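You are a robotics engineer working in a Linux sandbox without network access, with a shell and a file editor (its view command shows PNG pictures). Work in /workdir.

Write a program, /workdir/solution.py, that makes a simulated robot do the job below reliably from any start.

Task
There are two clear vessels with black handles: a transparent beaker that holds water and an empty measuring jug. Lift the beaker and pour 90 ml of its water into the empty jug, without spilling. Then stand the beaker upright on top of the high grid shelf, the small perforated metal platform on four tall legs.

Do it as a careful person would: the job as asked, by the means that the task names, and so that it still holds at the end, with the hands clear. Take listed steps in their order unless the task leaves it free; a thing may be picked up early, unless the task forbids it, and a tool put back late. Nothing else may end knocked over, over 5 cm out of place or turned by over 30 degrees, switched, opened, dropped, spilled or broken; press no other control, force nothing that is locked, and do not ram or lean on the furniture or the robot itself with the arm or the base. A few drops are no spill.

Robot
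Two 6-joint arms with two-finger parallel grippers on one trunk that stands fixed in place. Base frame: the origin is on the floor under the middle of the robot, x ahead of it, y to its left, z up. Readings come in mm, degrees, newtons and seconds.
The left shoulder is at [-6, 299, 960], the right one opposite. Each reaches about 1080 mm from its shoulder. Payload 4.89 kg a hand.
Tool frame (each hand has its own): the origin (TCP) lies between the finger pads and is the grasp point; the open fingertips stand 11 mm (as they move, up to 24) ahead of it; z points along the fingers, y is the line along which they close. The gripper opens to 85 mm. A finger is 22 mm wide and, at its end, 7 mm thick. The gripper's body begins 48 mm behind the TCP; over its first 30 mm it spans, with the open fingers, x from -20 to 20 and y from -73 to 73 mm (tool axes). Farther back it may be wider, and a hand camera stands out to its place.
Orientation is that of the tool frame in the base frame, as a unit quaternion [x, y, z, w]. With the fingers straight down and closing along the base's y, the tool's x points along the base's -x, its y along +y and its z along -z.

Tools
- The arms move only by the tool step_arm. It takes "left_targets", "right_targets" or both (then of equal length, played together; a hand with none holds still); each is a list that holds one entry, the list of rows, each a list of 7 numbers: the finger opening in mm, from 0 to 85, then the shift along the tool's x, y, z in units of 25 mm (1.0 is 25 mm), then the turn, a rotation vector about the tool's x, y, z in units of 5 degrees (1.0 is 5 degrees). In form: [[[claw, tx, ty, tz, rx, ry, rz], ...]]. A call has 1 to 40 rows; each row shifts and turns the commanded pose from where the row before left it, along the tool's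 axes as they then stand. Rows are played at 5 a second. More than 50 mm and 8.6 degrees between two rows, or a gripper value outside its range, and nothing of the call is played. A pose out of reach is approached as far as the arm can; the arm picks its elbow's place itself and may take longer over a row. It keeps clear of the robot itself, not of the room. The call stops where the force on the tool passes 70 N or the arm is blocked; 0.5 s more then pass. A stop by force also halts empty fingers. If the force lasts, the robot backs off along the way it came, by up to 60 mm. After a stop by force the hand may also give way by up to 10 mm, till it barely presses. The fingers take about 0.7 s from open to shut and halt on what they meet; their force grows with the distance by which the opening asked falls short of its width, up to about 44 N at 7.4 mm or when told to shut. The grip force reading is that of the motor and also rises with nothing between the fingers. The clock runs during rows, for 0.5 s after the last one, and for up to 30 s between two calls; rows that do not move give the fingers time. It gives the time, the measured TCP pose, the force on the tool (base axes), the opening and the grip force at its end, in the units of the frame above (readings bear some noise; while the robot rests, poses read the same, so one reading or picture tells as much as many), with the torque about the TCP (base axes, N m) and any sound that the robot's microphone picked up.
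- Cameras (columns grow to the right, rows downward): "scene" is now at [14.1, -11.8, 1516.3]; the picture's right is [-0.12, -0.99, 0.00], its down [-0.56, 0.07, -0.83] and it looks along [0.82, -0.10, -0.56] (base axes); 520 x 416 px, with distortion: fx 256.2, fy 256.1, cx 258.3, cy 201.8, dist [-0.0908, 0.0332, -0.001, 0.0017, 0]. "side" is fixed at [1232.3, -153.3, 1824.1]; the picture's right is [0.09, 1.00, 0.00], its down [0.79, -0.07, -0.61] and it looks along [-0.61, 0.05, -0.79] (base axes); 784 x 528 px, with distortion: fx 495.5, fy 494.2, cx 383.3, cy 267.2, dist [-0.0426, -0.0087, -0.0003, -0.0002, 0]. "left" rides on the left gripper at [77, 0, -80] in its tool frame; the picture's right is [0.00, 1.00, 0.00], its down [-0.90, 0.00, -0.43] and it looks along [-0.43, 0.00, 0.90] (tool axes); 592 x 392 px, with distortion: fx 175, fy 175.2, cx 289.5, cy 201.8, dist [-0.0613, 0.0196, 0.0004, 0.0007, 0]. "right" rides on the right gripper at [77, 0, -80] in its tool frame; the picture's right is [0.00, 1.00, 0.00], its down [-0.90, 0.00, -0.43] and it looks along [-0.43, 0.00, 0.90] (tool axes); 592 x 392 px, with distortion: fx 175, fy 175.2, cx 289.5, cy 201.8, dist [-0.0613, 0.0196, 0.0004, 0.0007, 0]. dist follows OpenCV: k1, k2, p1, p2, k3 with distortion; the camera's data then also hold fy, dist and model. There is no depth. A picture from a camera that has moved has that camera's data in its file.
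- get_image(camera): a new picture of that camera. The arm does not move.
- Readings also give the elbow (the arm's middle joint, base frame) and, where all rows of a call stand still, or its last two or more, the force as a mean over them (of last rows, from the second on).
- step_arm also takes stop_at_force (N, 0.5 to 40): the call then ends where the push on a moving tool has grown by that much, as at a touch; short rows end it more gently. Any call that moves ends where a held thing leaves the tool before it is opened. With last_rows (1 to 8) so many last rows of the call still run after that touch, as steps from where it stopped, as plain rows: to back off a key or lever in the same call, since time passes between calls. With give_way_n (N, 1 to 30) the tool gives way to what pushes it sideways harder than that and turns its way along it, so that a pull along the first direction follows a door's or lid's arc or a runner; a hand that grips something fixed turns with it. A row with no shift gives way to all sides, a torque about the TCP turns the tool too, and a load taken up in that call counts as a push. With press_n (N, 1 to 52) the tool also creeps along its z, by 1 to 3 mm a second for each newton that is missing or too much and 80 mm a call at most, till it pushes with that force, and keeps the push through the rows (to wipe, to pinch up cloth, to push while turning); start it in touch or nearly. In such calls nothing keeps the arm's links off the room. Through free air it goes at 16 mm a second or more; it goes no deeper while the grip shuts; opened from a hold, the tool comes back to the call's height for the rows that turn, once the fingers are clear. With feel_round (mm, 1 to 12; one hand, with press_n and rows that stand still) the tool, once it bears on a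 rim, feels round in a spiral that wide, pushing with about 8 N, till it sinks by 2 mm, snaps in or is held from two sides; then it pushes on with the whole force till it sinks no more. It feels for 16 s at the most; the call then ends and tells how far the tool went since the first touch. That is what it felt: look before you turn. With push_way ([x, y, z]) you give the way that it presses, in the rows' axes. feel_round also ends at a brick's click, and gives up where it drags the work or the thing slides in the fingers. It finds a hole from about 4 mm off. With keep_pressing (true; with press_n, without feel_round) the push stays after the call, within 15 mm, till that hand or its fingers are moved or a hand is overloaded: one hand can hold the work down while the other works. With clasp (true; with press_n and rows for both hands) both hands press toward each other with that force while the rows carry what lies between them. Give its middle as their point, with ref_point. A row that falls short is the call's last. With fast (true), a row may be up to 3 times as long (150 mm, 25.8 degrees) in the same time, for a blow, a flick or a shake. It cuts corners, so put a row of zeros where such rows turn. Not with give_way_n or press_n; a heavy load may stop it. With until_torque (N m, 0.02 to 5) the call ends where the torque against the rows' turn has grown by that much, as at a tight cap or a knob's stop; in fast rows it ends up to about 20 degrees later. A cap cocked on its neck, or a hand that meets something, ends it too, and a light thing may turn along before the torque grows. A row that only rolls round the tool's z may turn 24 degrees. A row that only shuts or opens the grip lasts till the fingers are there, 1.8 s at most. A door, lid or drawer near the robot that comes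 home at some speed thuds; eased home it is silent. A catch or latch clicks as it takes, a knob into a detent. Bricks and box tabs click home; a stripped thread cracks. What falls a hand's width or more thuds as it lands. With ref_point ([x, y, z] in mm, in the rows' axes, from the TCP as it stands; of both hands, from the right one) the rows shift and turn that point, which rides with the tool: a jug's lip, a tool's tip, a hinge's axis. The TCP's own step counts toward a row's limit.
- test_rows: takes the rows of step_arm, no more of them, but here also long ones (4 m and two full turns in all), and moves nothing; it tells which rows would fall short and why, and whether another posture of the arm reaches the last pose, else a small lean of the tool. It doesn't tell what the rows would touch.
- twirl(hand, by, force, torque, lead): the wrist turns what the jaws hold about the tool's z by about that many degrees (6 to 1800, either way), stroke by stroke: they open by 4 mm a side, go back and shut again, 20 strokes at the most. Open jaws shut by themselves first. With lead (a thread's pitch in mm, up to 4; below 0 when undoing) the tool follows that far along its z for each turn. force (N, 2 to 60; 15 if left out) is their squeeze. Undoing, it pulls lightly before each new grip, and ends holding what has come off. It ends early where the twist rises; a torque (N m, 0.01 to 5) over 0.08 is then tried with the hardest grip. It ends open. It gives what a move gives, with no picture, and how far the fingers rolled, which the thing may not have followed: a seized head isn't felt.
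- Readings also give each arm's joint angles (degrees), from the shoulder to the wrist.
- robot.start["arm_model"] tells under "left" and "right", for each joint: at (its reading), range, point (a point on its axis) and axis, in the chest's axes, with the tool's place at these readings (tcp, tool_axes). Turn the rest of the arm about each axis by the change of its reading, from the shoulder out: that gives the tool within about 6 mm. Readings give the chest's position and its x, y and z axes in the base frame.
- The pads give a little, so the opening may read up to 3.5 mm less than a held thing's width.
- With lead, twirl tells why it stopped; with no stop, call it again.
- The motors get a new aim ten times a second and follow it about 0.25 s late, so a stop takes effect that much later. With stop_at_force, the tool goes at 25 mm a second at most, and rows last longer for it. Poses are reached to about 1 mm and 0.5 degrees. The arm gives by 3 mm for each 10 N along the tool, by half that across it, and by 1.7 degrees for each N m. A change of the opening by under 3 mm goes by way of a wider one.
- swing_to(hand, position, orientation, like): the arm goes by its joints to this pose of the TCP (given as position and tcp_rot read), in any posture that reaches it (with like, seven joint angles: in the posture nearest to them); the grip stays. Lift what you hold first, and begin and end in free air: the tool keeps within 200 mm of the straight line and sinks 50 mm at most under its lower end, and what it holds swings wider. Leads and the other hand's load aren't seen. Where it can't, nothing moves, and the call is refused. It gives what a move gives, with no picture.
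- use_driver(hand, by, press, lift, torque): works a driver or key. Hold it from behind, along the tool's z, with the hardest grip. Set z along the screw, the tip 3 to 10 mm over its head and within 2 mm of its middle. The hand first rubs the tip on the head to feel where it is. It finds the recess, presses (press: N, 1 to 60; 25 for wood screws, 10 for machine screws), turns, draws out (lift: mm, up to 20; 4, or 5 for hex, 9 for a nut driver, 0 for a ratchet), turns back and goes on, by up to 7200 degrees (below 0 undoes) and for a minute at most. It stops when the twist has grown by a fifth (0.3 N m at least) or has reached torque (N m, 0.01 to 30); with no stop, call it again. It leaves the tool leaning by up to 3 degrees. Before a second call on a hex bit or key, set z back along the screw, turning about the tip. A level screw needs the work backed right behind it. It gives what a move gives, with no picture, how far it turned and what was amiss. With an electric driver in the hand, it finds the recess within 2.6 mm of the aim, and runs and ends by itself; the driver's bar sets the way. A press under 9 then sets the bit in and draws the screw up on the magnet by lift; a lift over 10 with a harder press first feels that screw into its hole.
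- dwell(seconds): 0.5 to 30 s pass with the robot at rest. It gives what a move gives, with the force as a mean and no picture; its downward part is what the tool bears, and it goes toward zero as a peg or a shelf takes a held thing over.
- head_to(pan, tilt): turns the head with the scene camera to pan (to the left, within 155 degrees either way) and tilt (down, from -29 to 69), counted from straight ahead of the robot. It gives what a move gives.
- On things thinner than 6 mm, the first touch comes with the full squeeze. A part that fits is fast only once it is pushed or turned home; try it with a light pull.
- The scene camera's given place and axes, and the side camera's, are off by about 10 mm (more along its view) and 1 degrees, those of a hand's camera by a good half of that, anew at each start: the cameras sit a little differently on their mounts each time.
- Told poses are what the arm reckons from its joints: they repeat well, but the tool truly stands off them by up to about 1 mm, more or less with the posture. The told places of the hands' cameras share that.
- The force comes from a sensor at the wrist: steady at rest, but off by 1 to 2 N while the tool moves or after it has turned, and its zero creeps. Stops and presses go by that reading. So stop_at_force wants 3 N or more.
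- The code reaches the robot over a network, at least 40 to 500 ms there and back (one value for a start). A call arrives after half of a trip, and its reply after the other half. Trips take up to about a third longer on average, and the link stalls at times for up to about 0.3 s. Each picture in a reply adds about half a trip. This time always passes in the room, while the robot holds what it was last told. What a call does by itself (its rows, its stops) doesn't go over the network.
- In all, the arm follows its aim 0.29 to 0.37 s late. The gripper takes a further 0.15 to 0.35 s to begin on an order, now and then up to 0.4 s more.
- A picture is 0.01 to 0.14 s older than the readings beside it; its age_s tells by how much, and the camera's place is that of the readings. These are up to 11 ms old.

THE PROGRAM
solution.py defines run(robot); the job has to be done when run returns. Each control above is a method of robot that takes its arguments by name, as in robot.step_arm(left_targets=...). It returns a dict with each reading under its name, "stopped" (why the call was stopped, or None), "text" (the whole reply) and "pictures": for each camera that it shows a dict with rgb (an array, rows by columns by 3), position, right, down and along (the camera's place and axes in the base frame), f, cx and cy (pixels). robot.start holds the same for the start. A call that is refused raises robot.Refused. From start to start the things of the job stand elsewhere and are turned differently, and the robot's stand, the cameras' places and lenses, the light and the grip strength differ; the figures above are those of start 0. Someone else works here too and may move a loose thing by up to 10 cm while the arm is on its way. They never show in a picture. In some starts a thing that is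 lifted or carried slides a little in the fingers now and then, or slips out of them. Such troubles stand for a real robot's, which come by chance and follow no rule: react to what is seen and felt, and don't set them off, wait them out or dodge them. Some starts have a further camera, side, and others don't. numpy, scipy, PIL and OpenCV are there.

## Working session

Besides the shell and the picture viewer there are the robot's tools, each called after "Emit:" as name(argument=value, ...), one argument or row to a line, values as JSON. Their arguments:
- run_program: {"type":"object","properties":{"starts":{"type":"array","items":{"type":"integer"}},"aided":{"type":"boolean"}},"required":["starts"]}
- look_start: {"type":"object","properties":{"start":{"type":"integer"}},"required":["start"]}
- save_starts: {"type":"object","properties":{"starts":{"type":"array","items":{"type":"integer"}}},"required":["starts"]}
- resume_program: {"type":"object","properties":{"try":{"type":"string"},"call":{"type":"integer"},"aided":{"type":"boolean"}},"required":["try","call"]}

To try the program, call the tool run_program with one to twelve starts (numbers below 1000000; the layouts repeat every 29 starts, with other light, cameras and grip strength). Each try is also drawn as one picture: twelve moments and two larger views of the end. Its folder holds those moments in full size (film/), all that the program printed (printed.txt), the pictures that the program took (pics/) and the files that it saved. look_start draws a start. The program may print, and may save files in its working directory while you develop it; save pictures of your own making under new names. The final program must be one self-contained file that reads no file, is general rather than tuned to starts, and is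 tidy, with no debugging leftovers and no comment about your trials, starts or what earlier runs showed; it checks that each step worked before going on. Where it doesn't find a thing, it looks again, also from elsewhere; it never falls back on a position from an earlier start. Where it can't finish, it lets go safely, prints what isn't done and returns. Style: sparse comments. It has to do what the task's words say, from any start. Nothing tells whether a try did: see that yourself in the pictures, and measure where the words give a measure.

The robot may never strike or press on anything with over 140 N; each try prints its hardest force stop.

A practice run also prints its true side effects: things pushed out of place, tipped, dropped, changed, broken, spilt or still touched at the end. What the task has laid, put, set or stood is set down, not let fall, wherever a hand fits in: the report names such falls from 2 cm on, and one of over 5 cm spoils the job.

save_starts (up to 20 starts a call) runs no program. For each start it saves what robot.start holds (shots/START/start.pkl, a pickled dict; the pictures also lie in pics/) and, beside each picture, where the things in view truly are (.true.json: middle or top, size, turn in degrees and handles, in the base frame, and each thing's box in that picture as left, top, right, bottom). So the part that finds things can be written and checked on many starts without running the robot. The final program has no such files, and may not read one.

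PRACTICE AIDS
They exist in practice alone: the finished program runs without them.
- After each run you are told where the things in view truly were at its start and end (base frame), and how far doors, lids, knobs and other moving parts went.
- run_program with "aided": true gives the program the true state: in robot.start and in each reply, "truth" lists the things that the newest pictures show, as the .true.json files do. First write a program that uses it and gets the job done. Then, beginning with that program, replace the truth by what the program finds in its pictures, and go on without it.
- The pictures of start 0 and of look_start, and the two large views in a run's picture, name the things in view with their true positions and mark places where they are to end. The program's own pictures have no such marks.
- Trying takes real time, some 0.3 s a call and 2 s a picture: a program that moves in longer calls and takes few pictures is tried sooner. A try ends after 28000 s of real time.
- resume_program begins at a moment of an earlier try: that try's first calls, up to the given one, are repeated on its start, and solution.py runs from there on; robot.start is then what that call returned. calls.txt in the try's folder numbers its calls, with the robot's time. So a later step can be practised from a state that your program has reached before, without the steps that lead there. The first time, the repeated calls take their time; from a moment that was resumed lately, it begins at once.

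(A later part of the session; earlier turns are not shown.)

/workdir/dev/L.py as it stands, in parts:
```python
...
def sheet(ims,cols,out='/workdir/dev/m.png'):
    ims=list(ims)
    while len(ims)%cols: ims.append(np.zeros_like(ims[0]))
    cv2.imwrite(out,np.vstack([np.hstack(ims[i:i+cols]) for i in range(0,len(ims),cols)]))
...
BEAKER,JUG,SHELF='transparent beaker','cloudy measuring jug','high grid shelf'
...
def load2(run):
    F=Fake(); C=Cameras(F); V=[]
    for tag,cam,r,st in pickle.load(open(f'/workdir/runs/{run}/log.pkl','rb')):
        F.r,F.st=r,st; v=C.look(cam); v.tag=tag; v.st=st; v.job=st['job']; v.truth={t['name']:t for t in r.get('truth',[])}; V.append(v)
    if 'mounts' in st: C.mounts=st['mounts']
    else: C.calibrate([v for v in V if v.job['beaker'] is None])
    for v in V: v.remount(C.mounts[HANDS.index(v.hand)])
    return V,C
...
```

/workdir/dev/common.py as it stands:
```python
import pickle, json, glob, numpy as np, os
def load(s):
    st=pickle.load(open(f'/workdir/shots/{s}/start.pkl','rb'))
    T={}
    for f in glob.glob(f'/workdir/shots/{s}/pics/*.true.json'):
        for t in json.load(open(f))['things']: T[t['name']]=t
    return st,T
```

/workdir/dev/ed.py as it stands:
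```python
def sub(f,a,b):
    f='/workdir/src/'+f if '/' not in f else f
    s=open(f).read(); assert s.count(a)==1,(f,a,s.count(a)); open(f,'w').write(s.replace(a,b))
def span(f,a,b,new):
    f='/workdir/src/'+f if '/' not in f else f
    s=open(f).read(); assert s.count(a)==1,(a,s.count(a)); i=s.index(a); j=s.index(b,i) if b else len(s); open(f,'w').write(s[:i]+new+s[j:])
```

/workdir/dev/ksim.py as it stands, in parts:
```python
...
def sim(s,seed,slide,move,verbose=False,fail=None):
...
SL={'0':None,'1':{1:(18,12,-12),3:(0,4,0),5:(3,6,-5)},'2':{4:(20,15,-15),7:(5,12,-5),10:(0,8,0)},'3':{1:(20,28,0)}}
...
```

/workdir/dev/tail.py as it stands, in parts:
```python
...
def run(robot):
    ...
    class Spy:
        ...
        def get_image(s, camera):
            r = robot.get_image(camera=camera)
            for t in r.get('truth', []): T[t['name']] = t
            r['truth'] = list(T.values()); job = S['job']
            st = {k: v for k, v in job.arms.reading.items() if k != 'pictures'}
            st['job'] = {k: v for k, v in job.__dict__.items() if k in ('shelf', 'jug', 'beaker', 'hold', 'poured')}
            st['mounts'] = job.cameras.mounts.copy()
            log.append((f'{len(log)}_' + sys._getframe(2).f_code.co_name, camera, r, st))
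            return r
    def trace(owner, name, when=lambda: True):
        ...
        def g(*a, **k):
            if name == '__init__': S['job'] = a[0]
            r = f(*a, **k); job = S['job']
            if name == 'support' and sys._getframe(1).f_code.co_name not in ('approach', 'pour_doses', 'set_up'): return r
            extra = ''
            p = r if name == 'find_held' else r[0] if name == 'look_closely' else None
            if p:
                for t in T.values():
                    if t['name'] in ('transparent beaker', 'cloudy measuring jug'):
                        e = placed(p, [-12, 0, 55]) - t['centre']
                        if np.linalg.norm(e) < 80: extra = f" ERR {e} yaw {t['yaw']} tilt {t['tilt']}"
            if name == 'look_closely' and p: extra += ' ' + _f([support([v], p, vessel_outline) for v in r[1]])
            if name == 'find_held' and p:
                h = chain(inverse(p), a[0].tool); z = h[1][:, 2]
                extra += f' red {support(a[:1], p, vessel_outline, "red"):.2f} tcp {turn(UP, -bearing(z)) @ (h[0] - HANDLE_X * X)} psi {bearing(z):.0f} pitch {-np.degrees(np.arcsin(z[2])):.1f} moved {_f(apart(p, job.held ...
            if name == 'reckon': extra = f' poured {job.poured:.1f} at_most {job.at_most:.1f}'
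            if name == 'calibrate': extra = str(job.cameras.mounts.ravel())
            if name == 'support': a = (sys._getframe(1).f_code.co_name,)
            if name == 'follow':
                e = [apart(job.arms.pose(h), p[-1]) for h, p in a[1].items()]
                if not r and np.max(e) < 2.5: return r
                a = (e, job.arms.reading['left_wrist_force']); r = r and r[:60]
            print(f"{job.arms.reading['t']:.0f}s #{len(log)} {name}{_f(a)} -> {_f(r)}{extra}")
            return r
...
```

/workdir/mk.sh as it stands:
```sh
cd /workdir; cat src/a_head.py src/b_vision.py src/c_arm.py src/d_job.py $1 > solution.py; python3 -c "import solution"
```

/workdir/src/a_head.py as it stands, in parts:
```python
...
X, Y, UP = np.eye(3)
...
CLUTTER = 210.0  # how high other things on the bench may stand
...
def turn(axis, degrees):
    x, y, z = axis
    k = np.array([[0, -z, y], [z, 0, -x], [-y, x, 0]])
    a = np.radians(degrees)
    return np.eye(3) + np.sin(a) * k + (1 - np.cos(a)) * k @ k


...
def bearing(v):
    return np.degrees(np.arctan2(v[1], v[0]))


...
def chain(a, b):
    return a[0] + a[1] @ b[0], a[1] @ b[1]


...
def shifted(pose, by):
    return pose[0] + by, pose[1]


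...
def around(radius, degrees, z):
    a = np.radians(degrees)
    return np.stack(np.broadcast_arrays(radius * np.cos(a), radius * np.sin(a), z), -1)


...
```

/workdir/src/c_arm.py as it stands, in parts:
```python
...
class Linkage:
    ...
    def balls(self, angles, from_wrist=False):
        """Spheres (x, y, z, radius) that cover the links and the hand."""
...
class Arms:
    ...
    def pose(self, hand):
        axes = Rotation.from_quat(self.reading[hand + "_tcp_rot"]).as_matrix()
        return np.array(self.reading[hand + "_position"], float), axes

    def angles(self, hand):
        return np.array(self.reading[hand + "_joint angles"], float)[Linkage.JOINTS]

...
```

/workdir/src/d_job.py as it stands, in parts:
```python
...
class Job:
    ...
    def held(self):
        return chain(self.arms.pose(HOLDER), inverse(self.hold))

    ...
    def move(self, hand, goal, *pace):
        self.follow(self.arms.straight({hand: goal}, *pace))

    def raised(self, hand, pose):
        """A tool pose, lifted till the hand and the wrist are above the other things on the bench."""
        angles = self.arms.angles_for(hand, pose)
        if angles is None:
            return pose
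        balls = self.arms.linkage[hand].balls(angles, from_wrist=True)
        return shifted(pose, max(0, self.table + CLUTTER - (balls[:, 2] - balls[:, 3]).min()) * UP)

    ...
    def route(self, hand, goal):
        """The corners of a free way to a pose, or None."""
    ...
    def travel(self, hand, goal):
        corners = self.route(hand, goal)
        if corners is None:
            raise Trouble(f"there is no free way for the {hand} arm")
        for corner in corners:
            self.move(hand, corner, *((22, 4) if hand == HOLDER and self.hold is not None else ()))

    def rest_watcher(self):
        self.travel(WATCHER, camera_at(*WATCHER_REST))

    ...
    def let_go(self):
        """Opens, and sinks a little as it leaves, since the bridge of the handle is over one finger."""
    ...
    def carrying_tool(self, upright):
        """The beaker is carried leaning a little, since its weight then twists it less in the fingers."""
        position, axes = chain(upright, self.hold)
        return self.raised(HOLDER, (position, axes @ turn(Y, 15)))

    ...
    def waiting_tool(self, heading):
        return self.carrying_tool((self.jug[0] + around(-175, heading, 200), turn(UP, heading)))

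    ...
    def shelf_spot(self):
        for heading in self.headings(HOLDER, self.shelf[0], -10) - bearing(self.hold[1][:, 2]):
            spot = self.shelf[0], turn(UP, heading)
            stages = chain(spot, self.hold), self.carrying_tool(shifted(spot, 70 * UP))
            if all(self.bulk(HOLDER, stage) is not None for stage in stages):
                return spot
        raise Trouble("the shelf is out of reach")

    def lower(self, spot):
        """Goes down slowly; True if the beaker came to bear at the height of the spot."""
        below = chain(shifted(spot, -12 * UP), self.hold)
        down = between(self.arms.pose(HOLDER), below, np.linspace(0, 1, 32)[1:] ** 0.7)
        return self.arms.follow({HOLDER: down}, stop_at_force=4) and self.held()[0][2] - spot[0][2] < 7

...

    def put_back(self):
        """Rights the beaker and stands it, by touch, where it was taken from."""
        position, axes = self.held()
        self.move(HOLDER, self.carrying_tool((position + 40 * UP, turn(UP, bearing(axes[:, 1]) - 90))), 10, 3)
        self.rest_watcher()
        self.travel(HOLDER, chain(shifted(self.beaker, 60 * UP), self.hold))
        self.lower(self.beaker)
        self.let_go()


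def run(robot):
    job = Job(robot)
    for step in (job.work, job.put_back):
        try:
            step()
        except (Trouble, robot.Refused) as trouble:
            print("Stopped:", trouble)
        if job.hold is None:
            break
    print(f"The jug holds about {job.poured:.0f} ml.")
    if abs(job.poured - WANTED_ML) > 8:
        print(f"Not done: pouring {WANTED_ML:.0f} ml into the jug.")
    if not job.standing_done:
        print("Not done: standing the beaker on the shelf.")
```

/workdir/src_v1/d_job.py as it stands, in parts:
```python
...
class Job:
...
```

```bash
cd /workdir/dev && python3 - <<'E'
from ed import *
sub('d_job.py','''        return shifted(pose, max(0, self.table + CLUTTER - (balls[:, 2] - balls[:, 3]).min()) * UP)''','''        over_jug = np.maximum(190 - np.linalg.norm(balls[:, :2] - self.jug[0][:2], axis=1), 0) if self.jug else 0
        return shifted(pose, max(0, self.table + CLUTTER - (balls[:, 2] - balls[:, 3] + over_jug).min()) * UP)''')
sub('d_job.py','around(-175, heading, 200)','around(-175, heading, 235)')
E
export OMP_NUM_THREADS=1 OPENBLAS_NUM_THREADS=1; (python3 ksim.py 'range(0,29,2)' 2 0; python3 ksim.py '[0,3,7]' 1 0 6 ) > o0 2>&1 & (python3 ksim.py '[3,9,10,22,27]' 1 1; python3 ksim.py 'range(29,58,3)' 3 1 ) > o1 2>&1; wait; cat o0 o1; cd ..; sh mk.sh dev/tail.py
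```

```text
0 [718. 203.] 211s arms 66(tilt_to) conv 61(tilt_to) elbow 11(lift) fold 49(set_dow) jug 26(tilt_to) lip -107 rate -14(look_fr) shelf 18(lower) |  90 ml. 
2 [636. 292.] 212s arms 59(tilt_to) conv 81(set_up) elbow 30(survey) fold 40(set_dow) jug 28(tilt_to) lip -106 rate -14(look_fr) shelf 18(lower) |  90 ml. 
4 [716. 280.] 211s arms 68(tilt_to) conv 75(set_dow) elbow 30(survey) fold 47(set_dow) jug 31(pour) lip -106 rate -14(look_fr) shelf 18(lower) |  90 ml. 
6 [771. 221.] 209s arms 67(tilt_to) conv 73(rest_wa) elbow 29(lift) fold 52(set_dow) jug 24(tilt_to) lip -106 rate -14(look_fr) shelf 18(lower) |  90 ml. 
8 [737. 232.] 211s arms 68(tilt_to) conv 70(pour) elbow 29(lift) fold 49(pour) jug 10(tilt_to) lip -106 rate -14(look_fr) shelf 18(lower) |  90 ml. 
10 [624. 241.] 212s arms 69(tilt_to) conv 83(set_up) elbow 29(lift) fold 40(set_dow) jug 31(tilt_to) lip -107 rate -14(look_fr) shelf 18(lower) |  90 ml. 
12 [750. 241.] 211s arms 67(tilt_to) conv 67(tilt_to) elbow 29(lift) fold 50(pour) jug 31(tilt_to) lip -107 rate -14(look_fr) shelf 18(lower) |  90 ml. 
14 [740. 260.] 212s arms 67(tilt_to) conv 56(tilt_to) elbow 29(lift) fold 49(pour) jug 31(tilt_to) lip -107 rate -14(look_fr) shelf 18(lower) |  90 ml. 
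16 [666. 272.] 211s arms 69(tilt_to) conv 93(set_dow) elbow 30(survey) fold 43(set_dow) jug 11(tilt_to) lip -106 rate -14(look_fr) shelf 18(lower) |  90 ml. 
18 [698. 164.] 208s arms 69(tilt_to) conv 73(pour) elbow 12(lift) fold 48(pour) jug 29(set_up) lip -107 rate -14(look_fr) shelf 18(lower) |  90 ml. 
20 [748. 264.] 212s arms 67(tilt_to) conv 55(tilt_to) elbow 29(lift) fold 50(set_dow) jug 31(tilt_to) lip -106 rate -14(look_fr) shelf 18(lower) |  90 ml. 
22 [773. 235.] 211s arms 67(tilt_to) conv 70(set_dow) elbow 29(lift) fold 52(set_dow) jug 27(tilt_to) lip -107 rate -14(look_fr) shelf 18(lower) |  90 ml. 
24 [789. 269.] 210s arms 70(tilt_to) conv 72(set_dow) elbow 30(survey) fold 44(set_dow) jug 11(tilt_to) lip -106 rate -14(look_fr) shelf 18(lower) |  90 ml. 
26 [685. 222.] 210s arms 69(tilt_to) conv 75(pour) elbow 29(lift) fold 46(set_dow) jug 31(tilt_to) lip -107 rate -14(look_fr) shelf 18(lower) |  90 ml. 
28 [592. 236.] 212s arms 71(tilt_to) conv 91(set_up) elbow 29(lift) fold 37(set_dow) jug 11(tilt_to) lip -106 rate -14(look_fr) shelf 18(lower) |  90 ml. 
0 [718. 203.] 149s arms 65(tilt_to) conv 63(tilt_to) elbow 11(lift) fold 59(set_up) jug -46(let_go) rate -13(survey) shelf 112(rest_wa) | Stopped: the beaker can't be made out in the fingers  0 ml. Not done: pouring 90 ml into the jug. Not done: standing the beaker on the shelf. 
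3 [750. 274.] 151s arms 65(tilt_to) conv 54(tilt_to) elbow 29(lift) fold 60(put_bac) jug -47(let_go) rate -13(survey) shelf 82(rest_wa) | Stopped: the beaker can't be made out in the fingers  0 ml. Not done: pouring 90 ml into the jug. Not done: standing the beaker on the shelf. 
7 [703. 327.] 152s arms 65(tilt_to) conv 55(look_fr) elbow 30(survey) fold 56(put_bac) jug -42(let_go) rate -13(survey) shelf 79(rest_wa) | Stopped: the beaker can't be made out in the fingers  0 ml. Not done: pouring 90 ml into the jug. Not done: standing the beaker on the shelf. 
3 [754. 328.] 221s arms 67(tilt_to) conv 26(set_up) elbow 29(lift) fold 56(let_go) jug 33(pour) lip -75 rate -13(survey) shelf 40(let_go) |  90 ml. 
9 [723. 323.] 220s arms 68(tilt_to) conv 29(tilt_to) elbow 29(lift) fold 56(let_go) jug 28(pour) lip -76 rate -13(survey) shelf 40(let_go) |  90 ml. 
10 [678. 315.] 221s arms 68(tilt_to) conv 36(set_up) elbow 29(lift) fold 54(look_fr) jug 33(pour) lip -76 rate -13(survey) shelf 40(let_go) |  90 ml. 
22 [795. 299.] 220s arms 70(tilt_to) conv 39(set_up) elbow 29(lift) fold 56(let_go) jug 20(tilt_to) lip -76 rate -13(survey) shelf 40(let_go) |  90 ml. 
27 [699. 328.] 222s arms 68(tilt_to) conv 26(tilt_to) elbow 29(lift) fold 56(let_go) jug 33(pour) lip -76 rate -13(survey) shelf 40(let_go) |  90 ml. 
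0 [666. 201.] 214s arms 43(tilt_to) conv 85(rest_wa) elbow 11(lift) fold 52(set_dow) jug 24(tilt_to) lip -44 rate -14(look_fr) shelf 43(lower) |  90 ml. 
3 [698. 249.] 215s arms 47(tilt_to) conv 74(set_up) elbow 29(lift) fold 54(let_go) jug 24(tilt_to) lip -42 rate -14(look_fr) shelf 43(lower) |  90 ml. 
6 [706. 238.] 213s arms 47(tilt_to) conv 103(set_up) elbow 29(lift) fold 54(let_go) jug 24(tilt_to) lip -45 rate -14(look_fr) shelf 43(lower) |  90 ml. 
9 [745. 306.] 216s arms 44(tilt_to) conv 50(set_up) elbow 29(lift) fold 54(let_go) jug 24(tilt_to) lip -42 rate -14(look_fr) shelf 43(lower) |  90 ml. 
12 [761. 144.] 212s arms 40(tilt_to) conv 101(rest_wa) elbow 29(lift) fold 54(let_go) jug 24(tilt_to) lip -42 rate -14(look_fr) shelf 43(lower) |  90 ml. 
15 [688. 214.] 213s arms 48(tilt_to) conv 79(set_up) elbow 12(lift) fold 54(set_dow) jug 24(tilt_to) lip -42 rate -14(look_fr) shelf 43(lower) |  90 ml. 
18 [700.  77.] 210s arms 50(tilt_to) conv 117(rest_wa) elbow 12(lift) fold 56(let_go) jug 24(tilt_to) lip -42 rate -14(look_fr) shelf 43(lower) |  90 ml. 
21 [764. 145.] 212s arms 45(tilt_to) conv 115(rest_wa) elbow 29(lift) fold 54(let_go) jug 23(tilt_to) lip -62 rate -14(look_fr) shelf 43(lower) |  90 ml. 
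24 [779. 220.] 213s arms 44(tilt_to) conv 125(set_up) elbow 30(survey) fold 52(lift) jug 24(tilt_to) lip -42 rate -14(look_fr) shelf 24(set_up) |  90 ml. 
27 [810. 287.] 217s arms 42(tilt_to) conv 66(rest_wa) elbow 29(lift) fold 54(let_go) jug 24(tilt_to) lip -42 rate -14(look_fr) shelf 43(lower) |  90 ml. 
```

```bash
cd /workdir/dev && cat > t1.py <<'E'
from ksim import *
f=Job.let_go
def g(self):
    print(self.beaker, self.jug[0], self.held(), self.arms.pose(HOLDER)[0], self.arms.angles(HOLDER)); print(self.arms.linkage[HOLDER].balls(self.arms.angles(HOLDER),True)[:11]); f(self)
Job.let_go=g
sim(0,0,SL['1'],0,fail=6)
E
python3 t1.py
```

```text
0 [718. 203.] 149s arms 65(tilt_to) conv 63(tilt_to) elbow 11(lift) fold 59(set_up) jug -46(let_go) rate -13(survey) shelf 112(rest_wa) | Stopped: the beaker can't be made out in the fingers (array([ 938.31, -192.05,  891.  ]), array([[-0.39,  0.92,  0.  ],        [-0.92, -0.39,  0.  ],        [ 0.  ,  0.  ,  1.  ]])) [718.29 202.78 860.  ] (array([ 938.29, -192.04,  890.81]), array([[-0.39,  0.92,  0.  ],        [-0.92, -0.39,  0.  ],        [ 0.  , -0.  ,  1.  ]])) [ 968.12 -111.02  978.64] [ 20.24  72.61  35.11 177.24  78.05  -4.37] [[ 797.08  167.45  967.83   48.  ]  [ 786.56  138.91  967.83   48.  ]  [ 776.04  110.37  967.83   48.  ]  [ 765.52   81.83  967.83   48.  ]  [ 754.99   53.29  967.84   48.  ]  [ 744.47   24.76  967.84   48.  ]  [ 736.23   27.74  944.42   48.  ]  [ 746.52   24.01  973.67   48.  ]  [ 756.82   20.29 1002.92   48.  ]  [ 767.11   16.56 1032.16   48.  ]  [ 777.4    12.84 1061.41   48.  ]]  0 ml. Not done: pouring 90 ml into the jug. Not done: standing the beaker on the shelf. 
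```

```bash
cd /workdir/dev && python3 - <<'E'
from ed import *
span('d_job.py','    def put_back(self):','def run(robot)','''    def put_away(self):
        """Rights the beaker and stands it, by touch alone, on the shelf or else where it was taken from."""
        position, axes = self.held()
        self.move(HOLDER, self.carrying_tool((position + 40 * UP, turn(UP, bearing(axes[:, 1]) - 90))), 10, 3)
        self.rest_watcher()
        for spot in (self.shelf_spot(), self.beaker):
            above = chain(shifted(spot, 60 * UP), self.hold)
            if self.route(HOLDER, above):
                self.travel(HOLDER, above)
                if self.lower(spot):
                    return self.let_go()
                self.move(HOLDER, above, 10)


''')
sub('d_job.py','job.put_back','job.put_away')
sub('/workdir/dev/tail.py',"            for t in r.get('truth', []): T[t['name']] = t\n","""            for t in r.get('truth', []):
                o = T.get(t['name']); T[t['name']] = t; k = 'centre' if 'centre' in t else 'top'
                if o and np.linalg.norm(np.subtract(o[k], t[k])) > 3 and ('beaker' not in t['name'] or S['job'].hold is None): print(f"#{len(log)} MOVED {t['name']} {o[k]} {o['yaw']} -> {t[k]} {t['yaw']}")
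""")
sub('/workdir/dev/tail.py','np.max(e) < 2.5','np.max(e) < 5')
E
cd ..; sh mk.sh dev/tail.py
```

```text
(no output)
```

Emit:
run_program(
  starts=[3,7,27,28,46,53],
  aided=true,
)

```text
start 3: the program ran to its end; ended at 110 s after 58 calls; force stops 0; side effects: beaker is still touched; picture: runs/008_start3/film.png
truly, at the start (base frame, mm): transparent beaker middle [943.0, -131.0, 946.0], turned -113.0 degrees; cloudy measuring jug middle [762.0, 274.0, 915.0], turned 180.0 degrees; high grid shelf top [631.0, -352.0, 1041.0], turned 0.0 degrees
truly, at the end (base frame, mm): transparent beaker middle [649.0, -334.0, 1119.0], turned -115.0 degrees; cloudy measuring jug middle [762.0, 274.0, 915.0], turned 180.0 degrees; high grid shelf top [631.0, -352.0, 1041.0], turned 0.0 degrees; measuring cup middle [691.0, 33.0, 877.0], turned 103.0 degrees; measuring cup middle [828.0, 13.0, 882.0], turned 63.0 degrees; measuring cup middle [821.0, 8.0, 875.0], turned 63.0 degrees
truly, parts that move: wax paper box lid turns from 0 (shut) to 130 (open) degrees: 18.6 at the start, 18.6 to 18.6 on the way, 18.6 at the end; upright clamp handle slides from 0 (shut) to -43 (open) mm: 0 at the start, 0 to 0 on the way, 0 at the end; upright clamp screw turns from 0 (shut) to 3700 (open) degrees: 7.3 at the start, 7.3 to 7.3 on the way, 7.3 at the end; upright clamp pad slides from -58 (shut) to 42 (open) mm: 0.1 at the start, 0.1 to 0.1 on the way, 0.1 at the end
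asuring cup [691.0, 33.0, 877.0] 103.0 -> [828.0, 13.0, 882.0] 63.0
#26 MOVED measuring cup [828.0, 13.0, 882.0] 63.0 -> [821.0, 8.0, 875.0] 63.0
#26 MOVED measuring cup [821.0, 8.0, 875.0] 63.0 -> [691.0, 33.0, 877.0] 103.0
94s #27 find_held2v -> None
Stopped: the beaker can't be made out in the fingers
108s #27 follow[[[67.01, 0.42]], [0.20, -0.20, -1.90]] -> stopped in row 3 (left hand): the force on the tool changed 
The jug holds about 0 ml.
Not done: pouring 90 ml into the jug.
Not done: standing the beaker on the shelf.
																																																																																																																																																																																																																																																																																																																																																																																																																																																																																																																																																																																																																																																																																																																																																																																																																																																																																																																																																																																																																																																																																																																																																																																																																																																																																																																																																																																																																																																																																																																																																																																																																																																																																																																																																																																																																																																																																																																																											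																																																																																			
0.0 False False

start 7: the program ran to its end; ended at 246 s after 112 calls; force stops 0; side effects: none; picture: runs/008_start7/film.png
truly, at the start (base frame, mm): transparent beaker middle [943.0, -81.0, 946.0], turned -113.0 degrees; cloudy measuring jug middle [691.0, 327.0, 915.0], turned 2.0 degrees; high grid shelf top [631.0, -302.0, 1041.0], turned 0.0 degrees
truly, at the end (base frame, mm): transparent beaker middle [637.0, -290.0, 1096.0], turned -123.0 degrees; cloudy measuring jug middle [691.0, 327.0, 915.0], turned 2.0 degrees; high grid shelf top [631.0, -302.0, 1041.0], turned 0.0 degrees
truly, parts that move: wax paper box lid turns from 0 (shut) to 130 (open) degrees: 18.6 at the start, 18.6 to 18.6 on the way, 18.6 at the end; upright clamp handle slides from 0 (shut) to -43 (open) mm: 0 at the start, 0 to 0 on the way, 0 at the end; upright clamp screw turns from 0 (shut) to 3700 (open) degrees: 7.3 at the start, 7.3 to 7.3 on the way, 7.3 at the end; upright clamp pad slides from -58 (shut) to 42 (open) mm: 0.1 at the start, 0.1 to 0.1 on the way, 0.1 at the end
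22.0 tilt 0 red 0.26 tcp [-8.1 -0.4 69.7] psi 62 pitch 33.7 moved [0.39, 0.22] w 17.7
235s #48 let_go[] -> None
#49 MOVED measuring cup [821.0, 58.0, 875.0] 63.0 -> [691.0, 83.0, 877.0] 103.0
245s #52 find_vessels[4v, [ 630.8 -301.3 1106.1], [200, 200, 90], 0.10] -> [<[ 630.6 -299.5 1040.4] yaw -123.2 lean 0.0>]
245s #52 look_closely[, left, [ 630.8 -301.3 1041.1], -61.64] -> [<[ 630.5 -299.5 1040.4] yaw -123.3 lean 0.0>, 4v] ERR [ 0.1  0.5 -0.6] yaw -123.0 tilt 0 [0.19, 0.16, 0.26, 0.22]
The jug holds about 90 ml.
																																																																																																																																																																																																																																																																																																																																																																																																																																																																																																																																																																																																																																																																																																																																																																																																																																																																																																																																																																																																																																																																																																																																																																																																																																																																																																																																																																																																																																																																																																																																																																																																																																																																																																																																																																																																																																																																																																																																																							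																																																																							
90.47799580585608 True True

start 27: the program ran to its end; ended at 248 s after 112 calls; force stops 0; side effects: none; picture: runs/008_start27/film.png
truly, at the start (base frame, mm): transparent beaker middle [943.0, -131.0, 946.0], turned -113.0 degrees; cloudy measuring jug middle [712.0, 279.0, 915.0], turned -5.0 degrees; high grid shelf top [631.0, -352.0, 1041.0], turned 0.0 degrees
truly, at the end (base frame, mm): transparent beaker middle [637.0, -339.0, 1096.0], turned -125.0 degrees; cloudy measuring jug middle [712.0, 279.0, 915.0], turned -5.0 degrees; high grid shelf top [631.0, -352.0, 1041.0], turned 0.0 degrees
truly, parts that move: wax paper box lid turns from 0 (shut) to 130 (open) degrees: 18.6 at the start, 18.6 to 18.6 on the way, 18.6 at the end; upright clamp handle slides from 0 (shut) to -43 (open) mm: 0 at the start, 0 to 0 on the way, 0 at the end; upright clamp screw turns from 0 (shut) to 3700 (open) degrees: 7.3 at the start, 7.3 to 7.3 on the way, 7.3 at the end; upright clamp pad slides from -58 (shut) to 42 (open) mm: 0.1 at the start, 0.1 to 0.1 on the way, 0.1 at the end
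124.0 tilt 0 red 0.29 tcp [-4.9 -0.2 69.1] psi 63 pitch 42.0 moved [1.17, 0.68] w 17.7
236s #48 let_go[] -> None
#49 MOVED measuring cup [821.0, 8.0, 875.0] 63.0 -> [691.0, 33.0, 877.0] 103.0
247s #52 find_vessels[4v, [ 629.3 -350.7 1105.8], [200, 200, 90], 0.10] -> [<[ 629.7 -349.2 1040.6] yaw -125.2 lean 0.0>]
247s #52 look_closely[, left, [ 629.3 -350.7 1040.8], -63.55] -> [<[ 629.7 -349.1 1040.7] yaw -125.2 lean 0.0>, 4v] ERR [-0.4 -0.3 -0.3] yaw -125.0 tilt 0 [0.19, 0.18, 0.26, 0.24]
The jug holds about 89 ml.
																																																																																																																																																																																																																																																																																																																																																																																																																																																																																																																																																																																																																																																																																																																																																																																																																																																																																																																																																																																																																																																																																																																																																																																																																																																																																																																																																																																																																																																																																																																																																																																																																																																																																																																																																																																																																																																																																																																																																							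																																																																							
89.33207495397298 True True

start 28: the program ran to its end; ended at 251 s after 106 calls; force stops 0; side effects: none; picture: runs/008_start28/film.png
truly, at the start (base frame, mm): transparent beaker middle [943.0, -131.0, 946.0], turned -113.0 degrees; cloudy measuring jug middle [594.0, 248.0, 915.0], turned -98.0 degrees; high grid shelf top [631.0, -352.0, 1041.0], turned 0.0 degrees
truly, at the end (base frame, mm): transparent beaker middle [639.0, -338.0, 1096.0], turned -125.0 degrees; cloudy measuring jug middle [594.0, 248.0, 915.0], turned -98.0 degrees; high grid shelf top [631.0, -352.0, 1041.0], turned 0.0 degrees
truly, parts that move: wax paper box lid turns from 0 (shut) to 130 (open) degrees: 18.6 at the start, 18.6 to 18.6 on the way, 18.6 at the end; upright clamp handle slides from 0 (shut) to -43 (open) mm: 0 at the start, 0 to 0 on the way, 0 at the end; upright clamp screw turns from 0 (shut) to 3700 (open) degrees: 7.3 at the start, 7.3 to 7.3 on the way, 7.3 at the end; upright clamp pad slides from -58 (shut) to 42 (open) mm: 0.1 at the start, 0.1 to 0.1 on the way, 0.1 at the end
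125.0 tilt 0 red 0.24 tcp [-7.4  1.  69.4] psi 62 pitch 30.8 moved [0.89, 0.49] w 17.5
238s #46 let_go[] -> None
#47 MOVED measuring cup [821.0, 8.0, 875.0] 63.0 -> [691.0, 33.0, 877.0] 103.0
250s #50 find_vessels[4v, [ 631.5 -350.3 1105.8], [200, 200, 90], 0.10] -> [<[ 631.2 -349.5 1039.9] yaw -125.8 lean 0.0>]
250s #50 look_closely[, left, [ 631.5 -350.3 1040.8], -63.43] -> [<[ 631.3 -349.5 1039.9] yaw -125.8 lean 0.0>, 4v] ERR [-0.7 -1.7 -1.1] yaw -125.0 tilt 0 [0.17, 0.16, 0.19, 0.25]
The jug holds about 89 ml.
																																																																																																																																																																																																																																																																																																																																																																																																																																																																																																																																																																																																																																																																																																																																																																																																																																																																																																																																																																																																																																																																																																																																																																																																																																																																																																																																																																																																																																																																																																																																																																																																																																																																																																																																																																																																																																																																																																																																																							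																																																																							
89.33207495397298 True True

start 46: the program ran to its end; ended at 230 s after 112 calls; force stops 0; side effects: none; picture: runs/008_start46/film.png
truly, at the start (base frame, mm): transparent beaker middle [943.0, -181.0, 946.0], turned -113.0 degrees; cloudy measuring jug middle [604.0, 173.0, 915.0], turned -89.0 degrees; high grid shelf top [631.0, -402.0, 1041.0], turned 0.0 degrees
truly, at the end (base frame, mm): transparent beaker middle [636.0, -390.0, 1096.0], turned -117.0 degrees; cloudy measuring jug middle [604.0, 173.0, 915.0], turned -89.0 degrees; high grid shelf top [631.0, -402.0, 1041.0], turned 0.0 degrees
truly, parts that move: wax paper box lid turns from 0 (shut) to 130 (open) degrees: 18.6 at the start, 18.6 to 18.6 on the way, 18.6 at the end; upright clamp handle slides from 0 (shut) to -43 (open) mm: 0 at the start, 0 to 0 on the way, 0 at the end; upright clamp screw turns from 0 (shut) to 3700 (open) degrees: 7.3 at the start, 7.3 to 7.3 on the way, 7.3 at the end; upright clamp pad slides from -58 (shut) to 42 (open) mm: 0.1 at the start, 0.1 to 0.1 on the way, 0.1 at the end
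63 pitch 36.6 moved [0.83, 0.48] w 17.5
220s #48 let_go[] -> None
#49 MOVED measuring cup [821.0, -42.0, 875.0] 63.0 -> [691.0, -17.0, 877.0] 103.0
229s #52 find_vessels[4v, [ 629.9 -401.5 1104.7], [200, 200, 90], 0.10] -> [<[ 629.7 -401.4 1039.5] yaw -118.1 lean 0.0>, <[ 947.2 -243.  1066.9] yaw -2.9 lean 0.0>]
229s #52 look_closely[, left, [ 629.9 -401.5 1039.7], -65.26] -> [<[ 629.7 -401.4 1039.6] yaw -118.1 lean 0.0>, 4v] ERR [-0.7 -0.8 -1.4] yaw -117.0 tilt 0 [0.15, 0.14, 0.21, 0.21]
The jug holds about 93 ml.
																																																																																																																																																																																																																																																																																																																																																																																																																																																																																																																																																																																																																																																																																																																																																																																																																																																																																																																																																																																																																																																																																																																																																																																																																																																																																																																																																																																																																																																																																																																																																																																																																																																																																																																																																																																																																																																																																																																																																							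																																																																							
92.77399333013979 True True

start 53: the program ran to its end; ended at 237 s after 112 calls; force stops 0; side effects: none; picture: runs/008_start53/film.png
truly, at the start (base frame, mm): transparent beaker middle [943.0, -81.0, 946.0], turned -113.0 degrees; cloudy measuring jug middle [791.0, 281.0, 915.0], turned -100.0 degrees; high grid shelf top [631.0, -302.0, 1041.0], turned 0.0 degrees
truly, at the end (base frame, mm): transparent beaker middle [638.0, -291.0, 1096.0], turned -122.0 degrees; cloudy measuring jug middle [791.0, 281.0, 915.0], turned -100.0 degrees; high grid shelf top [631.0, -302.0, 1041.0], turned 0.0 degrees
truly, parts that move: wax paper box lid turns from 0 (shut) to 130 (open) degrees: 18.6 at the start, 18.6 to 18.6 on the way, 18.6 at the end; upright clamp handle slides from 0 (shut) to -43 (open) mm: 0 at the start, 0 to 0 on the way, 0 at the end; upright clamp screw turns from 0 (shut) to 3700 (open) degrees: 7.3 at the start, 7.3 to 7.3 on the way, 7.3 at the end; upright clamp pad slides from -58 (shut) to 42 (open) mm: 0.1 at the start, 0.1 to 0.1 on the way, 0.1 at the end
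22.0 tilt 0 red 0.23 tcp [-8.3 -0.7 69.6] psi 62 pitch 31.7 moved [0.68, 0.39] w 17.5
226s #48 let_go[] -> None
#49 MOVED measuring cup [821.0, 58.0, 875.0] 63.0 -> [691.0, 83.0, 877.0] 103.0
236s #52 find_vessels[4v, [ 632.  -301.6 1106. ], [200, 200, 90], 0.10] -> [<[ 631.9 -301.2 1040.5] yaw -123.3 lean 0.0>]
236s #52 look_closely[, left, [ 632.  -301.6 1041. ], -61.59] -> [<[ 631.9 -301.2 1040.6] yaw -123.3 lean 0.0>, 4v] ERR [ 0.5 -0.1 -0.4] yaw -122.0 tilt 0 [0.18, 0.17, 0.21, 0.22]
The jug holds about 89 ml.
																																																																																																																																																																																																																																																																																																																																																																																																																																																																																																																																																																																																																																																																																																																																																																																																																																																																																																																																																																																																																																																																																																																																																																																																																																																																																																																																																																																																																																																																																																																																																																																																																																																																																																																																																																																																																																																																																																																																																							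																																																																							
89.33207495397298 True True
```

```bash
cd /workdir; cat > dev/p.sh <<'E'
tr -d '\t' < /workdir/runs/$1/printed.txt | grep -v 'measuring cup' | grep -E "${2:-.}" | cut -c1-${3:-230}
E
sh dev/p.sh 008_start3 | tail -16; for s in 7 28 53 46; do echo == $s; sh dev/p.sh 008_start$s 'find_held|reckon|follow|MOVED' | sed -E 's/-> <.*> ERR/ERR/'; done
```

```text
56s #20 look_closely[, left, [ 949.1 -116.9  888.2], -41.13] -> [<[ 937.7 -142.   890.4] yaw -113.7 lean 0.0>, 4v] ERR [-0.5 -0.  -0.6] yaw -113.0 tilt 0 [0.11, 0.22, 0.24, 0.21]
56s #20 wetness[4v, <[ 937.7 -142.   890.4] yaw -113.7 lean 0.0>] -> [0.79, 149.56]
64s #21 support[approach] -> 0.29
67s #22 support[approach] -> 0.31
70s #23 support[approach] -> 0.30
75s #23 approach[, <[-87.2  -3.3  68.3] yaw -117.0 lean 132.0>] -> True
80s #24 find_held[] -> <[ 933.3 -137.1  949. ] yaw -114.4 lean 2.6> ERR [-0.3 -0.2  0.2] yaw -113.0 tilt 2 red 0.26 tcp [-3.7 -0.8 67.7] psi 63 pitch 39.2 moved [3.92, 2.92] w 17.6
88s #25 find_held2v -> None
91s #26 find_held2v -> None
94s #27 find_held2v -> None
Stopped: the beaker can't be made out in the fingers
108s #27 follow[[[67.01, 0.42]], [0.20, -0.20, -1.90]] -> stopped in row 3 (left hand): the force on the tool changed 
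The jug holds about 0 ml.
Not done: pouring 90 ml into the jug.
Not done: standing the beaker on the shelf.
0.0 False False
== 7
89s #24 find_held[] ERR [-0.1 -0.1 -0.8] yaw -113.0 tilt 0 red 0.30 tcp [-5.2 -0.7 68.9] psi 64 pitch 42.0 moved [0.46, 0.76] w 17.7
97s #25 find_held[] ERR [-0.7 -0.7 -0.8] yaw -114.0 tilt 15 red 0.33 tcp [-5.3 -0.1 68.5] psi 63 pitch 41.9 moved [0.44, 0.65] w 17.7
108s #26 find_held[] ERR [ 0.2 -0.4 -0.6] yaw -89.0 tilt 18 red 0.27 tcp [-6.1 -0.4 68.6] psi 62 pitch 38.8 moved [2.94, 3.14] w 17.7
133s #32 find_held[] ERR [ 0.3 -0.7 -0.6] yaw -88.0 tilt 20 red 0.27 tcp [-6.5 -0.5 68.4] psi 62 pitch 38.7 moved [0.07, 0.22] w 17.7
133s #33 reckon[, peak 0.24 444.0ml, None, False] -> None poured 0.0 at_most 167.0
138s #34 find_held[] ERR [ 0.  -0.  -1.7] yaw -88.0 tilt 45 red 0.25 tcp [-6.6 -0.1 69.6] psi 62 pitch 38.7 moved [1.35, 0.24] w 17.7
138s #35 reckon[, peak 0.21 442.5ml, None, False] -> None poured 0.0 at_most 167.0
151s #36 find_held[] ERR [ 0.5 -0.2 -1.1] yaw -88.0 tilt 51 red 0.27 tcp [-6.5 -0.1 68.9] psi 63 pitch 38.8 moved [0.60, 0.34] w 17.7
151s #37 reckon[, peak 0.61 42.4ml, 113.76, False] -> None poured 42.4 at_most 113.8
163s #38 find_held[] ERR [ 0.   0.7 -1. ] yaw -88.0 tilt 55 red 0.26 tcp [-6.5 -0.  69. ] psi 63 pitch 38.7 moved [0.73, 0.19] w 17.7
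163s #39 reckon[, peak 0.68 76.8ml, 78.45, False] -> None poured 76.8 at_most 78.5
175s #40 find_held[] ERR [ 0.2  0.4 -0.7] yaw -87.0 tilt 57 red 0.27 tcp [-6.5 -0.2 69.1] psi 63 pitch 38.8 moved [0.66, 0.25] w 17.7
175s #41 reckon[, peak 0.65 90.5ml, 67.24, False] -> None poured 90.5 at_most 67.2
199s #45 find_held[] ERR [ 0.4 -0.6 -0.5] yaw -90.0 tilt 18 red 0.29 tcp [-7.  -0.3 68.9] psi 62 pitch 35.7 moved [3.55, 3.15] w 17.7
214s #46 find_held[] ERR [-0.5 -0.4 -0.3] yaw -123.0 tilt 17 red 0.32 tcp [-7.7 -0.  69.2] psi 62 pitch 33.7 moved [2.44, 2.01] w 17.7
219s #47 find_held[] ERR [-0.1 -1.2 -0.5] yaw -122.0 tilt 0 red 0.27 tcp [-8.4 -0.6 69.8] psi 62 pitch 33.6 moved [0.51, 0.33] w 17.7
226s #47 follow[[[8.44, 0.59]], [-0.70, 0.10, 0.90]] -> stopped in row 25 (left hand): the force on the tool changed
226s #48 find_held[] ERR [-0.2 -0.9 -0.3] yaw -122.0 tilt 0 red 0.26 tcp [-8.1 -0.4 69.7] psi 62 pitch 33.7 moved [0.39, 0.22] w 17.7
== 28
98s #24 find_held[] ERR [ 0.1 -2.6 -1.1] yaw -113.0 tilt 3 red 0.25 tcp [-4.9  1.2 68.7] psi 63 pitch 39.3 moved [3.91, 2.75] w 17.5
106s #25 find_held[] ERR [-0.4 -1.8 -1.8] yaw -113.0 tilt 15 red 0.26 tcp [-4.5  1.  67.8] psi 63 pitch 39.0 moved [0.90, 0.51] w 17.5
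116s #26 find_held[] ERR [ 0.  -2.8 -1.2] yaw -101.0 tilt 18 red 0.26 tcp [-5.1  1.2 68.1] psi 62 pitch 37.1 moved [2.16, 2.36] w 17.5
143s #32 find_held[] ERR [ 0.5 -2.7 -1.7] yaw -100.0 tilt 20 red 0.26 tcp [-5.3  1.4 68. ] psi 62 pitch 37.0 moved [0.20, 0.21] w 17.5
143s #33 reckon[, peak 0.32 484.6ml, None, False] -> None poured 0.0 at_most 164.6
148s #34 find_held[] ERR [ 0.6 -1.2 -2.6] yaw -100.0 tilt 45 red 0.19 tcp [-5.6  1.4 68.2] psi 62 pitch 37.1 moved [0.33, 0.19] w 17.5
148s #35 reckon[, peak 0.32 483.1ml, None, False] -> None poured 0.0 at_most 164.6
162s #36 find_held[] ERR [ 1.1 -0.2 -3.1] yaw -99.0 tilt 51 red 0.22 tcp [-6.2  0.5 70.7] psi 64 pitch 37.8 moved [1.79, 1.89] w 17.5
162s #37 reckon[, peak 0.68 44.6ml, 110.23, False] -> None poured 44.6 at_most 110.2
176s #38 find_held[] ERR [ 1.2 -0.3 -3. ] yaw -97.0 tilt 57 red 0.20 tcp [-5.7  1.  68. ] psi 62 pitch 37.2 moved [1.80, 1.83] w 17.5
176s #39 reckon[, peak 0.70 89.3ml, 75.49, False] -> None poured 89.3 at_most 75.5
200s #43 find_held[] ERR [ 0.1 -2.9 -1.3] yaw -102.0 tilt 19 red 0.28 tcp [-6.3  1.  68.1] psi 63 pitch 32.9 moved [5.73, 4.30] w 17.5
215s #44 find_held[] ERR [-0.4 -2.2 -0.5] yaw -125.0 tilt 17 red 0.29 tcp [-7.   1.1 68.2] psi 62 pitch 30.7 moved [1.85, 2.29] w 17.5
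221s #45 find_held[] ERR [-0.9 -2.5 -0.7] yaw -125.0 tilt 0 red 0.24 tcp [-6.7  1.5 68.4] psi 62 pitch 30.2 moved [1.38, 0.66] w 17.5
228s #45 follow[[[10.58, 0.20]], [0.70, 0.30, 0.40]] -> stopped in row 23 (left hand): the force on the tool changed
228s #46 find_held[] ERR [-0.7 -2.5 -1. ] yaw -125.0 tilt 0 red 0.24 tcp [-7.4  1.  69.4] psi 62 pitch 30.8 moved [0.89, 0.49] w 17.5
== 53
85s #24 find_held[] ERR [-0.2 -0.5 -0.7] yaw -113.0 tilt 0 red 0.28 tcp [-4.8 -0.5 68.1] psi 63 pitch 41.8 moved [1.14, 0.74] w 17.5
93s #25 find_held[] ERR [-0.1 -0.8 -0.3] yaw -114.0 tilt 15 red 0.30 tcp [-4.8 -0.2 68.1] psi 63 pitch 42.4 moved [0.70, 0.56] w 17.5
103s #26 find_held[] ERR [-0.3 -0.9 -0.1] yaw -103.0 tilt 19 red 0.26 tcp [-5.9 -0.1 67.8] psi 62 pitch 38.0 moved [4.69, 4.34] w 17.5
127s #32 find_held[] ERR [ 0.3 -0.3 -1.1] yaw -103.0 tilt 20 red 0.24 tcp [-6.1 -0.3 68.4] psi 62 pitch 37.8 moved [0.84, 0.18] w 17.5
127s #33 reckon[, peak 0.33 461.1ml, None, False] -> None poured 0.0 at_most 164.6
132s #34 find_held[] ERR [ 0.2 -0.4 -1.1] yaw -102.0 tilt 45 red 0.22 tcp [-5.8 -0.4 68.2] psi 62 pitch 38.0 moved [0.57, 0.20] w 17.5
132s #35 reckon[, peak 0.36 459.5ml, None, False] -> None poured 0.0 at_most 164.6
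144s #36 find_held[] ERR [-0.1 -0.2 -1. ] yaw -102.0 tilt 51 red 0.23 tcp [-5.6 -0.3 68.2] psi 62 pitch 37.6 moved [0.98, 0.34] w 17.5
144s #37 reckon[, peak 0.73 43.5ml, 110.57, False] -> None poured 42.4 at_most 110.6
156s #38 find_held[] ERR [-0.2 -0.1 -0.8] yaw -101.0 tilt 56 red 0.27 tcp [-6.  -0.4 68.3] psi 62 pitch 37.7 moved [0.62, 0.23] w 17.5
156s #39 reckon[, peak 0.76 79.1ml, 75.54, False] -> None poured 79.1 at_most 75.5
168s #40 find_held[] ERR [ 0.3 -0.4 -0.8] yaw -101.0 tilt 57 red 0.26 tcp [-5.5  0.  68.5] psi 62 pitch 37.9 moved [0.66, 0.19] w 17.5
168s #41 reckon[, peak 0.75 90.5ml, 66.79, False] -> None poured 89.3 at_most 66.8
191s #45 find_held[] ERR [-0.2 -0.1 -0.3] yaw -104.0 tilt 19 red 0.28 tcp [-6.8 -0.4 68.6] psi 62 pitch 34.3 moved [5.15, 3.68] w 17.5
205s #46 find_held[] ERR [ 0.5 -0.3 -0.3] yaw -123.0 tilt 18 red 0.33 tcp [-7.6 -0.6 69. ] psi 62 pitch 31.7 moved [2.94, 2.57] w 17.5
210s #47 find_held[] ERR [-0.4 -0.6 -0.7] yaw -123.0 tilt 0 red 0.25 tcp [-8.4 -0.6 69.8] psi 63 pitch 31.8 moved [0.77, 0.48] w 17.5
217s #47 follow[[[9.90, 0.32]], [1.10, 0.10, 0.30]] -> stopped in row 24 (left hand): the force on the tool changed
217s #48 find_held[] ERR [ 0.6 -0.8 -0.6] yaw -122.0 tilt 0 red 0.23 tcp [-8.3 -0.7 69.6] psi 62 pitch 31.7 moved [0.68, 0.39] w 17.5
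== 46
85s #24 find_held[] ERR [-0.6 -2.2 -1.8] yaw -113.0 tilt 0 red 0.24 tcp [-5.1  0.3 67.9] psi 64 pitch 36.6 moved [1.23, 0.72] w 17.5
92s #25 find_held[] ERR [-0.2 -1.1 -1. ] yaw -114.0 tilt 15 red 0.27 tcp [-5.  -0.3 67.1] psi 63 pitch 36.7 moved [0.31, 0.80] w 17.5
102s #26 find_held[] ERR [ 0.6 -1.6 -1.2] yaw -98.0 tilt 15 red 0.24 tcp [-5.1 -0.1 67. ] psi 63 pitch 36.6 moved [0.63, 0.49] w 17.5
124s #32 find_held[] ERR [ 0.1 -1.7 -1.8] yaw -96.0 tilt 20 red 0.21 tcp [-5.5  0.8 67.4] psi 63 pitch 36.5 moved [0.91, 0.79] w 17.5
124s #33 reckon[, peak 0.17 459.5ml, None, False] -> None poured 0.0 at_most 167.0
129s #34 find_held[] ERR [ 0.9 -0.9 -1.7] yaw -96.0 tilt 45 red 0.19 tcp [-5.2  0.3 66.9] psi 63 pitch 36.3 moved [0.53, 0.68] w 17.5
129s #35 reckon[, peak 0.17 459.5ml, None, False] -> None poured 0.0 at_most 167.0
141s #36 find_held[] ERR [ 0.5 -0.4 -1.4] yaw -96.0 tilt 51 red 0.17 tcp [-4.7  0.2 66.9] psi 63 pitch 36.7 moved [0.64, 0.41] w 17.5
141s #37 reckon[, peak 0.76 42.4ml, 112.38, False] -> None poured 41.4 at_most 112.4
152s #38 find_held[] ERR [ 0.6  0.1 -1.5] yaw -96.0 tilt 56 red 0.21 tcp [-5.2  0.2 66.9] psi 63 pitch 36.4 moved [0.75, 0.71] w 17.5
152s #39 reckon[, peak 0.78 80.2ml, 72.73, False] -> None poured 80.2 at_most 72.7
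164s #40 find_held[] ERR [ 1.  -0.  -2.4] yaw -96.0 tilt 57 red 0.21 tcp [-5.7  0.6 67.1] psi 63 pitch 36.3 moved [1.15, 0.76] w 17.5
164s #41 reckon[, peak 0.75 92.8ml, 61.60, False] -> None poured 92.8 at_most 61.6
185s #45 find_held[] ERR [-0.  -1.5 -1.5] yaw -97.0 tilt 15 red 0.26 tcp [-5.7  0.2 67.2] psi 63 pitch 36.5 moved [0.78, 0.69] w 17.5
198s #46 find_held[] ERR [ 0.1 -1.7 -1.9] yaw -118.0 tilt 15 red 0.30 tcp [-5.  0. 67.] psi 63 pitch 36.4 moved [0.26, 0.67] w 17.5
204s #47 find_held[] ERR [ 0.4 -1.6 -1.4] yaw -117.0 tilt 0 red 0.23 tcp [-5.4 -0.3 68.2] psi 64 pitch 36.7 moved [0.62, 0.62] w 17.5
211s #47 follow[[[6.18, 0.23]], [0.60, -0.20, 0.90]] -> stopped in row 28 (left hand): the force on the tool changed
211s #48 find_held[] ERR [-0.5 -1.5 -1.8] yaw -117.0 tilt 0 red 0.23 tcp [-5.4 -0.  68.2] psi 63 pitch 36.6 moved [0.83, 0.48] w 17.5
```

```bash
cd /workdir/dev && cat > t1.py <<'E'
from L import *
V,C=load2('008_start3'); ims=[]
for v in V[23:27]:
    print(v.truth[BEAKER],v.width,v.st['left_wrist_force'],v.st['left_moment'],v.st['left_gripper_force'],v.tool[0])
    ims.append(cv2.resize(np.ascontiguousarray(v.rgb[::-1,::-1,::-1]),None,fx=1.5,fy=1.5,interpolation=cv2.INTER_CUBIC))
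sheet(ims,2)
E
python3 t1.py
```

```text
{'name': 'transparent beaker', 'centre': [940.0, -128.0, 1004.0], 'size': [169.0, 113.0, 110.0], 'yaw': -113.0, 'tilt': 2, 'foot_top_z': [946.0, 1063.0], 'handles': [[969.0, -61.0, 1018.0]]} 17.6 [0.0, -0.1, -2.7] [0.18, -0.09, -0.01] 45.1 [ 967.4  -59.3 1018.7]
{'name': 'transparent beaker', 'centre': [823.0, -38.0, 1074.0], 'size': [169.0, 113.0, 110.0], 'yaw': -110.0, 'tilt': 49, 'foot_top_z': [964.0, 1185.0], 'handles': [[851.0, 15.0, 1119.0]]} 17.6 [0.1, -0.4, -3.2] [0.16, -0.1, 0.01] 45.0 [ 851.5   14.6 1128.5]
{'name': 'transparent beaker', 'centre': [823.0, -37.0, 1089.0], 'size': [169.0, 113.0, 110.0], 'yaw': -110.0, 'tilt': 49, 'foot_top_z': [979.0, 1199.0], 'handles': [[851.0, 15.0, 1134.0]]} 17.6 [0.0, -0.5, -3.1] [0.18, -0.1, 0.01] 44.7 [ 851.6   14.9 1143.1]
{'name': 'transparent beaker', 'centre': [824.0, -37.0, 1104.0], 'size': [169.0, 113.0, 110.0], 'yaw': -110.0, 'tilt': 49, 'foot_top_z': [994.0, 1214.0], 'handles': [[851.0, 15.0, 1149.0]]} 17.6 [0.0, -0.2, -2.8] [0.16, -0.11, -0.01] 45.2 [ 851.8   14.8 1158.3]
```

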